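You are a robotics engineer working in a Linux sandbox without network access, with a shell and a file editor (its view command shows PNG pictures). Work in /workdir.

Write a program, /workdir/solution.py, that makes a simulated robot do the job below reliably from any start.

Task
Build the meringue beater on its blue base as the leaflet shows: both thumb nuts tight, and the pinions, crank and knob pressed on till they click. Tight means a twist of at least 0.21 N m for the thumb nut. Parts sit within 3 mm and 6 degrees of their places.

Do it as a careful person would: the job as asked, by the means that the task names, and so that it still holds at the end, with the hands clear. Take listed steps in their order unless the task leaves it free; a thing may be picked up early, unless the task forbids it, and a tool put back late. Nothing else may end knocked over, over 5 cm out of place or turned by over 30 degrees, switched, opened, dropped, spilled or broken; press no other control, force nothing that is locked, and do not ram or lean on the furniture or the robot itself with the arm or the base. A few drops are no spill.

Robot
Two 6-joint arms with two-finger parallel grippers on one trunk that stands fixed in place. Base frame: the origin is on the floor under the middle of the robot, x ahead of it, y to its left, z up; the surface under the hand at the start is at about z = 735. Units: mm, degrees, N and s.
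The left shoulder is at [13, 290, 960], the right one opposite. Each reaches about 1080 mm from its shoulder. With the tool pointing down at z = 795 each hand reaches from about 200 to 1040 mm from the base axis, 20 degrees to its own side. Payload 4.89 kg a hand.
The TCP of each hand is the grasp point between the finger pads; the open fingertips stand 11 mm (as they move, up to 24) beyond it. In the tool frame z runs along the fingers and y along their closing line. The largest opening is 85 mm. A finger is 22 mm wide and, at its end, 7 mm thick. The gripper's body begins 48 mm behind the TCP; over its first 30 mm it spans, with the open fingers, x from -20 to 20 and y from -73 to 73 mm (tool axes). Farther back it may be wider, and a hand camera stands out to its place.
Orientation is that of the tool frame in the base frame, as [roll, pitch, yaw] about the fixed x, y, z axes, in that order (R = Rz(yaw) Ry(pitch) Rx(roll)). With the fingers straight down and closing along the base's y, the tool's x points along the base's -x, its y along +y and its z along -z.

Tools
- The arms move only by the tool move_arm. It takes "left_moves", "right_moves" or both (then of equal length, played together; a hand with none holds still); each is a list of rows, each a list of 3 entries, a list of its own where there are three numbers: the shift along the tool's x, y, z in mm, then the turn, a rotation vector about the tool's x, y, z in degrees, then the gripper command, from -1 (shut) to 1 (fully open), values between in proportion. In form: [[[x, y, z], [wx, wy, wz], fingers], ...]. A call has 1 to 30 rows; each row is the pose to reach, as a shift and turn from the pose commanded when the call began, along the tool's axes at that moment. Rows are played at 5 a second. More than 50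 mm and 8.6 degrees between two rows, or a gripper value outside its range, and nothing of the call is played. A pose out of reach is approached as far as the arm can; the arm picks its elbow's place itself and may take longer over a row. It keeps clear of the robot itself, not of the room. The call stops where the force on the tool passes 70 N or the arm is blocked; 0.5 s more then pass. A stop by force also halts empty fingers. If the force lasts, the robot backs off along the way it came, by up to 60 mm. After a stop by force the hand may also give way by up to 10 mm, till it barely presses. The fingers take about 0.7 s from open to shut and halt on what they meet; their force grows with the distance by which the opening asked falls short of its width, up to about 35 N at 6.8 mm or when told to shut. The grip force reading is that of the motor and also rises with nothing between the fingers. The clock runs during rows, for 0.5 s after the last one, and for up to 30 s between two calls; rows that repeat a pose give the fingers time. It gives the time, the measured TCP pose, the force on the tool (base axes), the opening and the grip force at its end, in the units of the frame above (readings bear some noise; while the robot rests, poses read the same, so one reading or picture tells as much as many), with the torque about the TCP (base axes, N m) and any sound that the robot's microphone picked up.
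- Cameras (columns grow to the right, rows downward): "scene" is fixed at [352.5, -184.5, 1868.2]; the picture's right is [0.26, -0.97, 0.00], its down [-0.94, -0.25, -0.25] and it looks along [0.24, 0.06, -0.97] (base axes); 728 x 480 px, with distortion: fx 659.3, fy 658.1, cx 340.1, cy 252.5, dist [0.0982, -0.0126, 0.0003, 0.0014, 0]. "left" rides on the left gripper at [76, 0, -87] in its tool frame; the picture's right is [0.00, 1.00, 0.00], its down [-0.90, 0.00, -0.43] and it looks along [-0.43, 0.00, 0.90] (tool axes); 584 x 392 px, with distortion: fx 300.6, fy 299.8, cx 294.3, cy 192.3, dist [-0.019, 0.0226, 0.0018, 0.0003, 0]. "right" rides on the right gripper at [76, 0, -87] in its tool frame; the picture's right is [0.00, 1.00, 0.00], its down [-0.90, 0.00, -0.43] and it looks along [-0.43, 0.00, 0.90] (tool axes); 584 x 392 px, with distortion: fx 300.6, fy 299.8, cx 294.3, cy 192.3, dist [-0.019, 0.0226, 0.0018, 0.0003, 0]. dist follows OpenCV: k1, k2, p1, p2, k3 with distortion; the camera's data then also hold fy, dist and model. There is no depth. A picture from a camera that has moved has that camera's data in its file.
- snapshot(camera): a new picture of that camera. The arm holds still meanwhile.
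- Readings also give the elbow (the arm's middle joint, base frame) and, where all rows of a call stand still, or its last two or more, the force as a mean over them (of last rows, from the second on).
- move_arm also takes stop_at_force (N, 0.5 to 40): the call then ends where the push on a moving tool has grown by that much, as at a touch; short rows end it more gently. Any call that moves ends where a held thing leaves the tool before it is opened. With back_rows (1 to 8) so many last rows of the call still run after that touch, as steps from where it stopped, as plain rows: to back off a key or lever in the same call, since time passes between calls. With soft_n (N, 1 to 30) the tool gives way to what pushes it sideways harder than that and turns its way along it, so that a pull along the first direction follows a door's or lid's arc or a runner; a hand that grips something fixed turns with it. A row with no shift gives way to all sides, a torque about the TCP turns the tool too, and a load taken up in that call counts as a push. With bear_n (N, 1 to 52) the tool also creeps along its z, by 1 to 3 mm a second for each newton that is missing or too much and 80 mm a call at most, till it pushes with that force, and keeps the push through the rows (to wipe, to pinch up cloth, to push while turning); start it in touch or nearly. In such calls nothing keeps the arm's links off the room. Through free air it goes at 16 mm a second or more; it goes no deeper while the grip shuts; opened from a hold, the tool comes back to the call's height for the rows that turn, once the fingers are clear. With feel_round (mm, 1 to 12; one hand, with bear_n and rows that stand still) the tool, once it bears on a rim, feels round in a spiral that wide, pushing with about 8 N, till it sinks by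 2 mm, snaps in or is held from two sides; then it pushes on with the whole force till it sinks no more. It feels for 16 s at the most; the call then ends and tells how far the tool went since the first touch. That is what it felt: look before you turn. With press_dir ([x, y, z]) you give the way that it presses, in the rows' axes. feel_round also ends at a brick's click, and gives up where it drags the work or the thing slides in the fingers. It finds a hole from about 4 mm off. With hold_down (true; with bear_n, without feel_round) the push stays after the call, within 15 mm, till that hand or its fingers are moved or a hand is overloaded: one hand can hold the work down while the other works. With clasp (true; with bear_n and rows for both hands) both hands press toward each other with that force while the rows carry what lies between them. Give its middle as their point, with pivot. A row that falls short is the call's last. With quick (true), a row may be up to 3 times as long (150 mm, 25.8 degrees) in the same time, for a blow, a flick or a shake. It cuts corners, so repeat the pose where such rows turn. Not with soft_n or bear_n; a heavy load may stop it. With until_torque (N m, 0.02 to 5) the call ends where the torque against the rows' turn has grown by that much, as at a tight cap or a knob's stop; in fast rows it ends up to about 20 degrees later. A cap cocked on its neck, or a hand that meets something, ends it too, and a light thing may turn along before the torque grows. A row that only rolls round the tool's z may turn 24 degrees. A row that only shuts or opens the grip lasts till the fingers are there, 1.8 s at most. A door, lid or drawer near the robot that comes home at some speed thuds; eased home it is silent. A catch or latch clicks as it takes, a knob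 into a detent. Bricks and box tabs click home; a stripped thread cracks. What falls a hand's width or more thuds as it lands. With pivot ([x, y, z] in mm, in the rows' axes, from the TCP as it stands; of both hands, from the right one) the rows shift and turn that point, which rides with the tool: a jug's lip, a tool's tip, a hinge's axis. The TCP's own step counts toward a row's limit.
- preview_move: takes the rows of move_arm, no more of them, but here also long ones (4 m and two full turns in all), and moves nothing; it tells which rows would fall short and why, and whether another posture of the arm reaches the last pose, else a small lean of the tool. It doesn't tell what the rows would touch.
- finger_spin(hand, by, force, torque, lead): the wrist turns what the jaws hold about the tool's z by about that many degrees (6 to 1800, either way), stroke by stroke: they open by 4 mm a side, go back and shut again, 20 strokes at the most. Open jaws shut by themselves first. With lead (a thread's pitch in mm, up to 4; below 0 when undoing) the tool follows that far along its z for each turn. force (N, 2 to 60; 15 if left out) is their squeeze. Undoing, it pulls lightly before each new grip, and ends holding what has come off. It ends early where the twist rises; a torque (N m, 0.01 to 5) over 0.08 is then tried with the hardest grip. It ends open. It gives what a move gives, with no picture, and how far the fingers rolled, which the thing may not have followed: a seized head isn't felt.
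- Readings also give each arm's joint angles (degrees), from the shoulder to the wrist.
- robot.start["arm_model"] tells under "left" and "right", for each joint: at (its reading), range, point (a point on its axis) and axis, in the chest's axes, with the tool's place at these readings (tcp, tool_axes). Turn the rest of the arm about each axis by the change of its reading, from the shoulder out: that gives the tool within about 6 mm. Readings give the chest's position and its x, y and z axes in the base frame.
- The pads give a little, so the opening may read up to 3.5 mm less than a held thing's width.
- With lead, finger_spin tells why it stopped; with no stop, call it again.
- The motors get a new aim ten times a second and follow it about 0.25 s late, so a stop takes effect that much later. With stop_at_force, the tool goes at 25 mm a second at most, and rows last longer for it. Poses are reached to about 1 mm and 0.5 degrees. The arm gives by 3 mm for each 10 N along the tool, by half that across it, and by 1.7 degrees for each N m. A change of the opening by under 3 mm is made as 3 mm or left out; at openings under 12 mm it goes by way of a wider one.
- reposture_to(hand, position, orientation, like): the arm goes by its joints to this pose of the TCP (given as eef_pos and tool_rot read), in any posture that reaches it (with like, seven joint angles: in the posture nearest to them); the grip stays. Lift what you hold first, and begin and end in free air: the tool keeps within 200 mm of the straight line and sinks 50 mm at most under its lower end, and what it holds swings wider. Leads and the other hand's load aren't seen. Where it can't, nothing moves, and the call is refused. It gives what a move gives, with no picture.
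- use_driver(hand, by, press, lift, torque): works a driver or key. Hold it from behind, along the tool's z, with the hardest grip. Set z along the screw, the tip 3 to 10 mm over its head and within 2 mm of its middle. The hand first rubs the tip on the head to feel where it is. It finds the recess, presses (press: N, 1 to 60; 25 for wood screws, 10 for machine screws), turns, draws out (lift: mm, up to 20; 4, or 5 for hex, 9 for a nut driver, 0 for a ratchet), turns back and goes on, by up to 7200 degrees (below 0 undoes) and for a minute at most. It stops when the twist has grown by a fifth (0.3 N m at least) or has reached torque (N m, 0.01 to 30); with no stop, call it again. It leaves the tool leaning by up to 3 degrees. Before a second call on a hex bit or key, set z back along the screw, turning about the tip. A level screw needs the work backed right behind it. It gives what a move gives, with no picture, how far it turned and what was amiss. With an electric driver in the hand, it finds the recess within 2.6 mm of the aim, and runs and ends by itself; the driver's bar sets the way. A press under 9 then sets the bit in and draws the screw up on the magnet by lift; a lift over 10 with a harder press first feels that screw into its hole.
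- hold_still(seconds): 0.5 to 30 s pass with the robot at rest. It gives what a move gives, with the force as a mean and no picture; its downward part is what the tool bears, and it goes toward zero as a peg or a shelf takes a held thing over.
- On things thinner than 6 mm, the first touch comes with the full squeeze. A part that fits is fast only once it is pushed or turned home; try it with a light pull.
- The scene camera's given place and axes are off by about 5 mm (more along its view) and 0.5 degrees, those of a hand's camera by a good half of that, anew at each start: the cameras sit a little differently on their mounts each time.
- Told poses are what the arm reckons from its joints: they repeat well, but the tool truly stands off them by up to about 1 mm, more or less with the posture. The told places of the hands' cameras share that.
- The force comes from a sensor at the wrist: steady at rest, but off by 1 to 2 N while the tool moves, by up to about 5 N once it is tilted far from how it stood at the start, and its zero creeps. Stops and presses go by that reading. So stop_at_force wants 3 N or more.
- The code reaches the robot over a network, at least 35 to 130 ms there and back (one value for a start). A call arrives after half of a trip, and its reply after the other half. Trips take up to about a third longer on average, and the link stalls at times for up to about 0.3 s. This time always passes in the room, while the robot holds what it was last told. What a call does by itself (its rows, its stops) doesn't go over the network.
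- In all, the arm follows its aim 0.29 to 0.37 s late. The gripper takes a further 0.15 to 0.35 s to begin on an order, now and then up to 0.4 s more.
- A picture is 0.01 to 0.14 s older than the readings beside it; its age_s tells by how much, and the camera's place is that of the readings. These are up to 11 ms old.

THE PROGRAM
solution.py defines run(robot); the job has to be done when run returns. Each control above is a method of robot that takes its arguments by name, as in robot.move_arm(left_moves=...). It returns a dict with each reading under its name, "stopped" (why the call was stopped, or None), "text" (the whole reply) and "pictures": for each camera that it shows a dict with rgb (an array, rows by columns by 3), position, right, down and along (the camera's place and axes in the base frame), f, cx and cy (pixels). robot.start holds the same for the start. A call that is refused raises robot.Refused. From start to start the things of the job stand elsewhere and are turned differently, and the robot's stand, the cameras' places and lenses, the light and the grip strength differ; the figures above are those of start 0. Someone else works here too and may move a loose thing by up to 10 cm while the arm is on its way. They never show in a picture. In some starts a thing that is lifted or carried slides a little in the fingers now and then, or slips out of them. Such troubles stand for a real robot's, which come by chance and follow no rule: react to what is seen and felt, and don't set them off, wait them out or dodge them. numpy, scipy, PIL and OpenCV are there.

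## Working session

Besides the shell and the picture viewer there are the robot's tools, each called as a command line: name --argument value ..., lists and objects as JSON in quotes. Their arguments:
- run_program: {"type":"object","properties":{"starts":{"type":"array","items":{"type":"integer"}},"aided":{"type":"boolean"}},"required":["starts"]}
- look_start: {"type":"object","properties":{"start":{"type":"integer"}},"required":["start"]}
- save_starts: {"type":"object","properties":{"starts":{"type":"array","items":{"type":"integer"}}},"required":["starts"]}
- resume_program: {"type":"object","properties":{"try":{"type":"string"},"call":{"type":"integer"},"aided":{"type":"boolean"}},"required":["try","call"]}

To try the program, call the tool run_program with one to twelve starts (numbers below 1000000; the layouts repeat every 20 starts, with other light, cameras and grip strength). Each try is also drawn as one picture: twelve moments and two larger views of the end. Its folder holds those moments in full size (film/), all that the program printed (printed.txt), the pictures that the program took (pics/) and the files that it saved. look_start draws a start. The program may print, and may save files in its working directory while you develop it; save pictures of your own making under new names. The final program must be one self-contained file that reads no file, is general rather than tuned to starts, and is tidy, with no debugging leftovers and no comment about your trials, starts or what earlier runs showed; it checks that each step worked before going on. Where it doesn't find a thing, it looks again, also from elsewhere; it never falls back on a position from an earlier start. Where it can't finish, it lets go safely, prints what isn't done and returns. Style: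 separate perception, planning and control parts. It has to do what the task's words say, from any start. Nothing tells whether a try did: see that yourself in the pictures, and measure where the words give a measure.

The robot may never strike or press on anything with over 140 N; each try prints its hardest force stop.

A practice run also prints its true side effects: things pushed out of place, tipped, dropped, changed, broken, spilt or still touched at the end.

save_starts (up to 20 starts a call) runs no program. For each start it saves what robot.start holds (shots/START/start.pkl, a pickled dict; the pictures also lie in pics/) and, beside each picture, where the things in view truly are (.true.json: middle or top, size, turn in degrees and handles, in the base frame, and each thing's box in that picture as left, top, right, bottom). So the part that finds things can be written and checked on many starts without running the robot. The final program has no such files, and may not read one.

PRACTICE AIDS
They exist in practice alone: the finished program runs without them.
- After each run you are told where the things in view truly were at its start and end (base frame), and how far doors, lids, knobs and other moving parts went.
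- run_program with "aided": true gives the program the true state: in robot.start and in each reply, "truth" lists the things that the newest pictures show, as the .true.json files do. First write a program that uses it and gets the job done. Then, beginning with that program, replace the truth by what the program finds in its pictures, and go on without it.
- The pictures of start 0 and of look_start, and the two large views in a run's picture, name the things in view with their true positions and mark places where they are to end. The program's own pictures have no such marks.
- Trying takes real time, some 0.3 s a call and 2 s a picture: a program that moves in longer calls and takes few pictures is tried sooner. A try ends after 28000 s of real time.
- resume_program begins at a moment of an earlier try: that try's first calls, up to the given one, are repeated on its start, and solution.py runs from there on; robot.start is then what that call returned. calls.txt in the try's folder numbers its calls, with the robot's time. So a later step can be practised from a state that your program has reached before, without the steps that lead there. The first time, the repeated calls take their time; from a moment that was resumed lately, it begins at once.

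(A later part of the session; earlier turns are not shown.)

View /workdir/tmp/a.png

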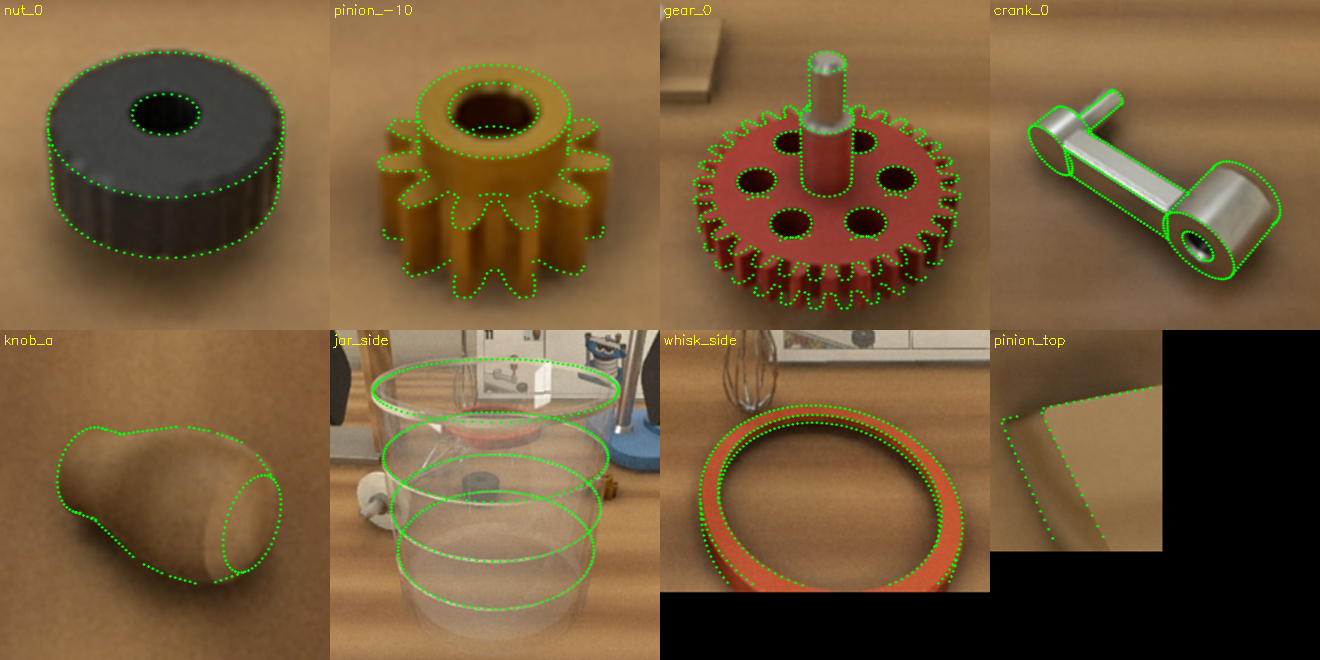

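```bash
cd /workdir && ls && wc -l src/*.py
```

```text
__pycache__
build.py
crop.py
devlib.py
dv.py
m1.py
m2.py
m3.py
m4.py
m5.py
m6.py
meas.py
ortho_dev.py
pics
runs
shots
solution.py
src
start0
t1.py
tmp
    9 src/00_head.py
  219 src/10_geometry.py
  230 src/20_parts.py
  213 src/30_vision.py
  671 total
```

```bash
cd /workdir && cat src/00_head.py src/10_geometry.py src/20_parts.py
```

```text
"""Builds the meringue beater on its base, in the order of the leaflet."""

from dataclasses import dataclass, field
from functools import cached_property, lru_cache

import cv2
import numpy as np
from scipy.spatial import ConvexHull
from scipy.spatial.transform import Rotation
# ----------------------------------------------------------------------------
# Geometry: poses are 4 x 4 matrices, lengths are mm, angles are degrees
# ----------------------------------------------------------------------------

UP = np.array([0.0, 0.0, 1.0])


def pose(position=(0, 0, 0), rotation=None):
    T = np.eye(4)
    T[:3, 3] = position
    if rotation is not None:
        T[:3, :3] = rotation
    return T


def turn(x=0.0, y=0.0, z=0.0):
    """The pose that turns by a rotation vector."""
    return pose(rotation=cv2.Rodrigues(np.radians([float(x), float(y), float(z)]))[0])


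def shift(x=0.0, y=0.0, z=0.0):
    return pose((x, y, z))


def inverse(T):
    return pose(-T[:3, :3].T @ T[:3, 3], T[:3, :3].T)


def apply(T, points):
    return np.asarray(points, float) @ T[:3, :3].T + T[:3, 3]


def rotation_vector(T):
    return Rotation.from_matrix(T[:3, :3]).as_rotvec(degrees=True)


def heading(T):
    """The direction of a pose's x axis, seen from above."""
    return np.degrees(np.arctan2(T[1, 0], T[0, 0]))


def tilt(T):
    """The angle between a pose's z axis and the vertical."""
    return np.degrees(np.arccos(np.clip(T[2, 2], -1, 1)))


def wrap(angle, period=360.0):
    return (angle + period / 2) % period - period / 2


def norm(v):
    return np.linalg.norm(v, axis=-1)


def unit(v):
    return v / (norm(v)[..., None] + 1e-12)


def about(point, T):
    """The motion T, carried out about the given point."""
    return shift(*point) @ T @ shift(*-np.asarray(point, float))


def blend(A, B, t):
    """The pose at fraction t of the straight way from A to B."""
    T = A @ turn(*(t * rotation_vector(inverse(A) @ B)))
    T[:3, 3] = (1 - t) * A[:3, 3] + t * B[:3, 3]
    return T


def circle(x, y, radius, count=72):
    a = np.linspace(0, 2 * np.pi, count, endpoint=False)
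    return np.c_[x + radius * np.cos(a), y + radius * np.sin(a)]


def rectangle(x0, y0, x1, y1):
    return np.array([(x0, y0), (x1, y0), (x1, y1), (x0, y1)], float)


def hull(*circles):
    """The convex outline round circles given as (x, y, radius)."""
    points = np.vstack([circle(*c) for c in circles])
    return points[ConvexHull(points).vertices]


def resample(outline, spacing):
    """Evenly spaced points of a closed, anticlockwise outline, and its directions there."""
    closed = np.vstack([outline, outline[:1]])
    sides = np.diff(closed, axis=0)
    run = np.r_[0, np.cumsum(norm(sides))]
    count = max(int(round(run[-1] / spacing)), 12)
    at = (np.arange(count) + 0.5) * run[-1] / count
    side = np.searchsorted(run, at) - 1
    along = unit(sides[side])
    return closed[side] + along * (at - run[side])[:, None], along


class Field:
    """The signed distance to a flat figure, tabulated on a grid."""

    def __init__(self, outline, holes=()):
        self.cell = max(0.2, np.ptp(outline, axis=0).max() / 600)
        self.corner = outline.min(0) - 6
        self.size = np.ceil((outline.max(0) + 6 - self.corner) / self.cell).astype(int)
        inside = np.zeros(self.size[::-1], np.uint8)
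        for figure, value in [(outline, 1)] + [(hole, 0) for hole in holes]:
            grid = np.round((figure - self.corner) / self.cell * 16).astype(np.int32)
            cv2.fillPoly(inside, [grid], value, shift=4)
        outward = cv2.distanceTransform(1 - inside, cv2.DIST_L2, 5)
        inward = cv2.distanceTransform(inside, cv2.DIST_L2, 5)
        self.table = (outward - np.maximum(inward - 1, 0)) * self.cell

    def __call__(self, u, v):
        u, v = (u - self.corner[0]) / self.cell, (v - self.corner[1]) / self.cell
        i, j = np.clip(u, 0, self.size[0] - 1), np.clip(v, 0, self.size[1] - 1)
        du, dv = np.abs(u - i) * self.cell, np.abs(v - j) * self.cell
        near = self.table[(j + 0.5).astype(int), (i + 0.5).astype(int)]
        return np.where(du + dv > 0, np.hypot(du, dv) + near * np.where(du * dv > 0, 0.6, 1.0), near)


class Shape:
    """A solid made of turned and of extruded pieces, with the edges that a camera sees of it."""

    def __init__(self, spacing=2.0):
        self.spacing = spacing
        self.pieces = []
        self.cones = []
        self.points = np.zeros((0, 3))
        self.tangents = np.zeros((0, 3))
        self.skin = np.zeros((0, 3))

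    def line(self, outline, z, spacing=None):
        """Adds a closed, level edge."""
        flat, along = resample(outline, spacing or self.spacing)
        self.points = np.vstack([self.points, np.c_[flat, np.full(len(flat), z)]])
        self.tangents = np.vstack([self.tangents, np.c_[along, np.zeros(len(flat))]])
        return self

    def upright(self, x, y, z0, z1):
        """Adds a vertical edge."""
        z = np.arange(z0 + self.spacing / 2, z1, self.spacing)
        self.points = np.vstack([self.points, np.c_[np.full(len(z), x), np.full(len(z), y), z]])
        self.tangents = np.vstack([self.tangents, np.tile(UP, (len(z), 1))])
        return self

    def turned(self, profile, rims=(), sides=True, x=0.0, y=0.0, solid=True):
        """Adds a body of revolution. profile: (radius, z) corners, from the bottom round the
        outside to the top; rims: which of them show as circles; sides: whether its flanks show."""
        profile = np.array(profile, float)
        if solid:
            mirrored = profile.copy()
            mirrored[profile[:, 0] == 0, 0] = -5
            self.pieces.append((Field(mirrored), (x, y), None))
        for r, z in profile[list(rims)]:
            self.line(circle(x, y, r), z)
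        for (r0, z0), (r1, z1) in zip(profile[:-1], profile[1:]):
            if sides and z1 - z0 >= 2.5:
                self.cones.append((x, y, r0, z0, r1, z1))
            for t in np.linspace(0, 1, int(np.hypot(r1 - r0, z1 - z0) / 6) + 2):
                r, z = r0 + t * (r1 - r0), z0 + t * (z1 - z0)
                ring = circle(x, y, r, int(r) + 4)
                self.skin = np.vstack([self.skin, np.c_[ring, np.full(len(ring), z)]])
        return self

    def extruded(self, outline, z0, z1, holes=(), edges=True, corners=False):
        """Adds a plate with round holes (x, y, radius)."""
        self.pieces.append((Field(outline, [circle(*hole) for hole in holes]), None, (z0, z1)))
        for z in (z0, z1) if edges else ():
            for figure in [outline] + [circle(*hole) for hole in holes]:
                self.line(figure, z)
        for x, y in outline if corners else ():
            self.upright(x, y, z0, z1)
        rim = np.vstack([resample(outline, 6.0)[0], outline[:4]])
        for z in np.linspace(z0, z1, int((z1 - z0) / 6) + 2):
            self.skin = np.vstack([self.skin, np.c_[rim, np.full(len(rim), z)]])
        return self

    @cached_property
    def bounds(self):
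        return self.skin.min(0), self.skin.max(0)

    @cached_property
    def middle(self):
        return (self.bounds[0] + self.bounds[1]) / 2

    def distance(self, points, reach=np.inf):
        """The signed distance of points; beyond the given reach, only a lower bound of it."""
        low, high = self.bounds
        result = norm(np.maximum(np.maximum(low - points, points - high), 0))
        near = result <= reach
        x, y, z = points[near].T
        best = np.full(len(x), np.inf)
        for field, axis, span in self.pieces:
            if axis is not None:
                d = field(np.hypot(x - axis[0], y - axis[1]), z)
            else:
                flat, high = field(x, y), np.maximum(span[0] - z, z - span[1])
                d = np.where((flat > 0) & (high > 0), np.hypot(flat, high), np.maximum(flat, high))
            best = np.minimum(best, d)
        result[near] = best
        return result

    def edges(self, eye):
        """Points and directions of all edges and silhouettes, for an eye in the shape's frame."""
        points, tangents = [self.points], [self.tangents]
        for x, y, r0, z0, r1, z1 in self.cones:
            dx, dy = eye[0] - x, eye[1] - y
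            cosine = (r0 + (r1 - r0) / (z1 - z0) * (eye[2] - z0)) / max(np.hypot(dx, dy), 1e-6)
            if abs(cosine) >= 0.98:
                continue
            count = max(int((z1 - z0) / self.spacing), 1)
            t = ((np.arange(count) + 0.5) / count)[:, None]
            for sign in (-1, 1):
                a = np.arctan2(dy, dx) + sign * np.arccos(cosine)
                low = np.array([x + r0 * np.cos(a), y + r0 * np.sin(a), z0])
                high = np.array([x + r1 * np.cos(a), y + r1 * np.sin(a), z1])
                points.append(low + t * (high - low))
                tangents.append(np.tile(unit(high - low), (count, 1)))
        return np.vstack(points), np.vstack(tangents)
# ----------------------------------------------------------------------------
# The things of the job. A part's frame has its origin under its axis, with z
# up, x along the line of the posts and y toward the back as it sits in the
# finished beater.
# ----------------------------------------------------------------------------

POST_X = 82.0
WHISK_X, WHISK_Y = 21.0, -12.0
GEAR_Y = 19.7
CRANK_THROW = 48.0
RACK_HOLE_X = 34.0
PAD_WIDTH, PAD_LENGTH, PAD_THICKNESS = 22.0, 37.5, 7.5
FULL_OPENING = 85.2


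def fingertip(opening):
    """How far the fingertips stand beyond the TCP."""
    return float(np.interp(opening, [0, 10, 21, 32, 43, 54, 64, 75, 85.3],
                           [24.1, 24.4, 24.2, 23.4, 22.1, 20.2, 17.8, 14.6, 10.9]))


@dataclass(eq=False)
class Grip:
    """A way to hold a part."""
    held: np.ndarray        # the part's pose in the tool frame
    width: float
    opening: float          # of the jaws on the way in and out
    lean: float             # of the tool, from the part's axis


def grips(point, width, depth, leans, closing=90.0, room=16.0, flips=(0,)):
    """Grips on a point of a part, which lies `depth` inside the fingertips."""
    result = []
    for flip in flips:
        for lean in leans:
            tool = shift(*point) @ turn(z=closing - 90 + flip) @ turn(y=180 + lean)
            tool = tool @ shift(z=depth - fingertip(width))
            result.append(Grip(inverse(tool), width, min(width + room, FULL_OPENING), abs(lean)))
    return result


@dataclass(eq=False)
class Rest:
    """A way in which a part stays on the bench."""
    pose: np.ndarray        # above a point of the bench
    level: float            # the height at which its colour shows
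    period: float = 360.0   # it looks the same after this turn; 0 where it is round
    usual: bool = True      # whether it is expected before anything has fallen


@dataclass(eq=False)
class Kind:
    name: str
    shape: Shape
    colour: str
    rests: list
    count: int = 1
    round: bool = False
    grips: list = field(default_factory=list)


def lying(shape, roll):
    """The pose in which a shape rests on the bench once it is turned by `roll`."""
    x, y, _ = apply(roll, shape.middle)
    return shift(-x, -y, -apply(roll, shape.skin)[:, 2].min()) @ roll


def teeth(count, root, tip):
    middle = (root + tip) / 2
    tooth = np.array([(root, -1.58), (middle, -1.58), (tip, -0.8), (tip, 0.8), (middle, 1.58), (root, 1.58)])
    return np.vstack([tooth @ turn(z=360 * k / count)[:2, :2].T for k in range(count)])


def base_kind():
    shape = Shape(3.0).extruded(hull(*[(i * 80, j * 40, 26) for i in (1, -1) for j in (1, -1)]), 0, 12)
    shape.turned([(51.3, 12), (54, 12), (54, 16), (51.3, 16)], rims=(1, 2, 3), sides=False)
    for x in (POST_X, -POST_X):
        shape.turned([(0, 12), (9, 12), (9, 18), (7, 18), (7, 129), (4, 129), (4, 187), (0, 187)],
                     rims=(1, 2, 4), x=x)
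    return Kind('base', shape, 'blue', [Rest(pose(), 11, 180)])


def jar_kind():
    shape = Shape(3.0).turned([(0, 0), (49.5, 0), (50, 112), (47.5, 112), (47, 4), (0, 4)], sides=False)
    for z, radius in ((30.6, 49.5), (55.6, 49.5), (81.7, 49.5), (110.5, 49.5)):
        shape.line(circle(0, 0, radius), z)
    return Kind('jar', shape, 'glass', [Rest(pose(), 110.5, 0)], round=True,
                grips=grips((0, 48.7, 100), 3, 14, (0, 15, -15, 30, -30), room=22, flips=(0, 180)))


def seal_kind():
    shape = Shape(2.5).turned([(45.5, 7), (50.5, 7), (50.5, 0), (53, 0), (53, 12), (45.5, 12)],
                              rims=(0, 3, 4, 5))
    return Kind('seal', shape, 'red', [Rest(pose(), 11, 0)], round=True,
                grips=grips((0, 49.3, 9), 7.5, 5, (0, 15, -15, 30, -30), room=14, flips=(0, 180)))


def deck_kind():
    outline = hull((POST_X, 0, 13), (-POST_X, 0, 13), (0, 0, 56.5))
    shape = Shape(2.5).extruded(outline, 0, 8, [(x, WHISK_Y, 17.5) for x in (WHISK_X, -WHISK_X)])
    for x in (POST_X, -POST_X):
        shape.turned([(5.7, 8), (10.5, 8), (10.5, 34), (5.7, 34)], rims=(1, 2, 3), x=x)
    shape.turned([(5.2, 8), (8.3, 8), (8.3, 18), (5.2, 18)], rims=(1, 2, 3), y=GEAR_Y)
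    return Kind('deck', shape, 'blue', [Rest(pose(), 7)],
                grips=grips((0, GEAR_Y, 14), 16.6, 5, (0,), closing=0, flips=(0, 180))
                + grips((0, GEAR_Y, 14), 16.6, 3.5, (15, -15), closing=0, flips=(0, 180)))


def whisk_kind():
    shape = Shape(1.5).turned([(0, 0), (6, 1), (13, 14), (15, 27), (13.7, 39), (3, 68), (0, 68)], sides=False)
    shape.turned([(0, 68), (2.5, 68), (2.5, 107.5), (15.3, 107.5), (16.6, 109), (16.6, 115.5), (20.1, 115.5),
                  (20.1, 118.3), (7, 118.3), (7, 123.3), (4, 123.3), (4, 138.6), (2.8, 140), (0, 140)],
                 rims=(3, 6, 7, 8, 9, 11))
    return Kind('whisk', shape, 'white', [Rest(pose(), 117, 0), Rest(lying(shape, turn(y=86.7)), 20)], 2, True,
                grips((0, 0, 132), 8, 7, (0,)) + grips((0, 0, 132), 8, 5, (15, -15, 30, -30))
                + grips((0, 0, 132), 8, 3.5, (45, -45)) + grips((0, 0, 90), 5, 8, (90, -90, 70, -70, 110, -110)))


def pinion_kind():
    shape = Shape(0.8).extruded(teeth(11, 7.7, 12.35), 0, 10, [(0, 0, 4.7)])
    shape.turned([(4.7, 10), (8, 10), (8, 16), (4.7, 16)], rims=(2, 3))
    return Kind('pinion', shape, 'yellow', [Rest(pose(), 9, 360 / 11)], 2, True,
                grips((0, 0, 9), 21, 6, (0,)) + grips((0, 0, 9), 21, 3.5, (15, -15))
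                + grips((0, 0, 9), 21, 1.5, (30, -30)))


def gear_kind():
    holes = [(x, y, 4.25) for x, y in circle(0, 0, 15.47, 6)]
    shape = Shape(1.2).extruded(teeth(30, 25.25, 29.2), 15.6, 24.2, holes)
    shape.turned([(0, 0), (4, 0), (4, 15.6), (0, 15.6)])
    shape.turned([(0, 24.2), (5.5, 24.2), (5.5, 41.6), (3.53, 42.6), (3.53, 55), (2.5, 56), (0, 56)], rims=(1, 2, 4))
    return Kind('gear', shape, 'red', [Rest(pose(), 23, 60)], round=True,
                grips=grips((0, 0, 35), 11, 8, (0,)) + grips((0, 0, 35), 11, 5.5, (15, -15))
                + grips((0, 0, 35), 11, 3.5, (30, -30)))


def bridge_kind():
    outline = hull((POST_X, 0, 12.1), (-POST_X, 0, 12.1), (0, GEAR_Y, 15.8))
    shape = Shape(2.0).extruded(outline, 0, 6, [(POST_X, 0, 5.75), (-POST_X, 0, 5.75), (0, GEAR_Y, 6.4)])
    return Kind('bridge', shape, 'white', [Rest(shift(z=16), 21)],
                grips=grips((0, 11.7, 3), 47.6, 4, (0,), flips=(0, 180))
                + grips((0, 11.7, 3), 47.6, 2.5, (15, -15), flips=(0, 180)))


def nut_kind():
    shape = Shape(1.0).turned([(3.9, 0), (7, 0), (7, 6), (13.8, 6), (13.8, 15.2), (13, 16), (3.9, 16)], rims=(3, 4, 6))
    return Kind('nut', shape, 'dark', [Rest(pose(), 15, 0)], 2, True,
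                grips((0, 0, 11), 27.6, 6, (0,)) + grips((0, 0, 11), 27.6, 4.5, (15, -15))
                + grips((0, 0, 11), 27.6, 3, (30, -30)))


def crank_kind():
    shape = Shape(1.0).turned([(4.4, 0), (10, 0), (10, 19), (8.6, 20), (0, 20)], rims=(0, 1, 2))
    shape.extruded(rectangle(8.7, -5.1, CRANK_THROW - 6.2, 5.1), 0, 7.8)
    shape.turned([(0, 0), (8, 0), (8, 9), (2.4, 9), (2.4, 26), (0, 26)], rims=(1, 2, 4), x=CRANK_THROW)
    sides = [Rest(lying(shape, turn(x=90 * s) @ turn(z=-2.4 * s)), 10) for s in (1, -1)]
    return Kind('crank', shape, 'white', sides + [Rest(pose(), 7)],
                grips=grips((0, 0, 11), 20, 7.5, (0,), flips=(0, 180))
                + grips((0, 0, 11), 20, 5, (15, -15), flips=(0, 180))
                + grips((23, 0, 7), 66, -1.5, (45, -45), closing=0, flips=(0, 180)))


def knob_kind():
    shape = Shape(1.0).turned([(3, 0), (8, 0), (8, 6), (12.2, 19), (12.5, 24), (12, 30), (8, 36), (0, 36)],
                              rims=(0, 1, 6))
    return Kind('knob', shape, 'wood', [Rest(lying(shape, turn(y=80)), 12), Rest(pose(), 24, 0)], round=True,
                grips=grips((0, 0, 24), 25, 10, (0, 15, -15)) + grips((0, 0, 24), 25, 4, (45, -45))
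                + grips((0, 0, 24), 25, 6, (80, -80, 60, -60, 100, -100)))


def rack_kind():
    shape = Shape(4.0).extruded(rectangle(-67.5, -38, 67.5, 38), 0, 7)
    shape.extruded(rectangle(-67.5, -26, 67.5, 26), 122, 130, [(x, 0, 17.7) for x in (RACK_HOLE_X, -RACK_HOLE_X)])
    for x in (-67.5, 60.5):
        shape.extruded(rectangle(x, -26, x + 7, 26), 7, 122, edges=False, corners=True)
    return Kind('rack', shape, 'white', [Rest(pose(), 6, 180)])


def block_kind():
    shape = Shape(2.0).extruded(rectangle(-23, -23, 23, 23), 0, 18, [(0, 0, 4.5)])
    return Kind('block', shape, 'wood', [Rest(pose(), 17, 90)])


def bridge_rest_kind():
    shape = Shape(3.0).extruded(rectangle(-104, -15, 104, 27), 0, 5)
    for x in (-61, 49):
        shape.extruded(rectangle(x, -15, x + 12, 27), 5, 16)
    return Kind('bridge rest', shape, 'wood', [Rest(pose(), 4)])


def leaflet_kind():
    shape = Shape(8.0).extruded(rectangle(-210.5, 0, 210.5, 300), -3, 0)
    return Kind('leaflet', shape, 'white', [Rest(shift(z=4.5) @ turn(x=60), 4)])


BASE, JAR, SEAL, DECK, WHISK = base_kind(), jar_kind(), seal_kind(), deck_kind(), whisk_kind()
PINION, GEAR, BRIDGE, NUT = pinion_kind(), gear_kind(), bridge_kind(), nut_kind()
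CRANK, KNOB, RACK, BLOCK = crank_kind(), knob_kind(), rack_kind(), block_kind()
BRIDGE_REST, LEAFLET = bridge_rest_kind(), leaflet_kind()


@dataclass(eq=False)
class Body:
    """A thing and where it is believed to be."""
    kind: Kind
    pose: np.ndarray
    built_in: bool = False

    @property
    def middle(self):
        return apply(self.pose, self.kind.shape.middle)

    def distance(self, points, reach=np.inf):
        return self.kind.shape.distance(apply(inverse(self.pose), points), reach)


@lru_cache(maxsize=None)
def fingers_kind(opening):
    """Both fingers as they hide things from the hand's camera; see FINGER_FRAME."""
    shape, y, tip = Shape(), opening / 2, fingertip(opening)
    pad = rectangle(y, tip - PAD_LENGTH, y + PAD_THICKNESS, tip)
    bone = rectangle(y + 6, tip - 40, y + 14, tip - 6)
    links = np.array([(y - 1, tip - 42), (y + 14, tip - 37), (y + 34, tip - 45), (76, -92), (8, -92), (2, -62)])
    for outline, half in ((pad, 11), (bone, 8), (links, 19)):
        shape.extruded(outline, -half, half, edges=False)
        shape.extruded((outline * (-1, 1))[::-1], -half, half, edges=False)
    return Kind('fingers', shape, 'dark', [])


FINGER_FRAME = pose(rotation=[[0, 0, 1], [1, 0, 0], [0, 1, 0]])
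```

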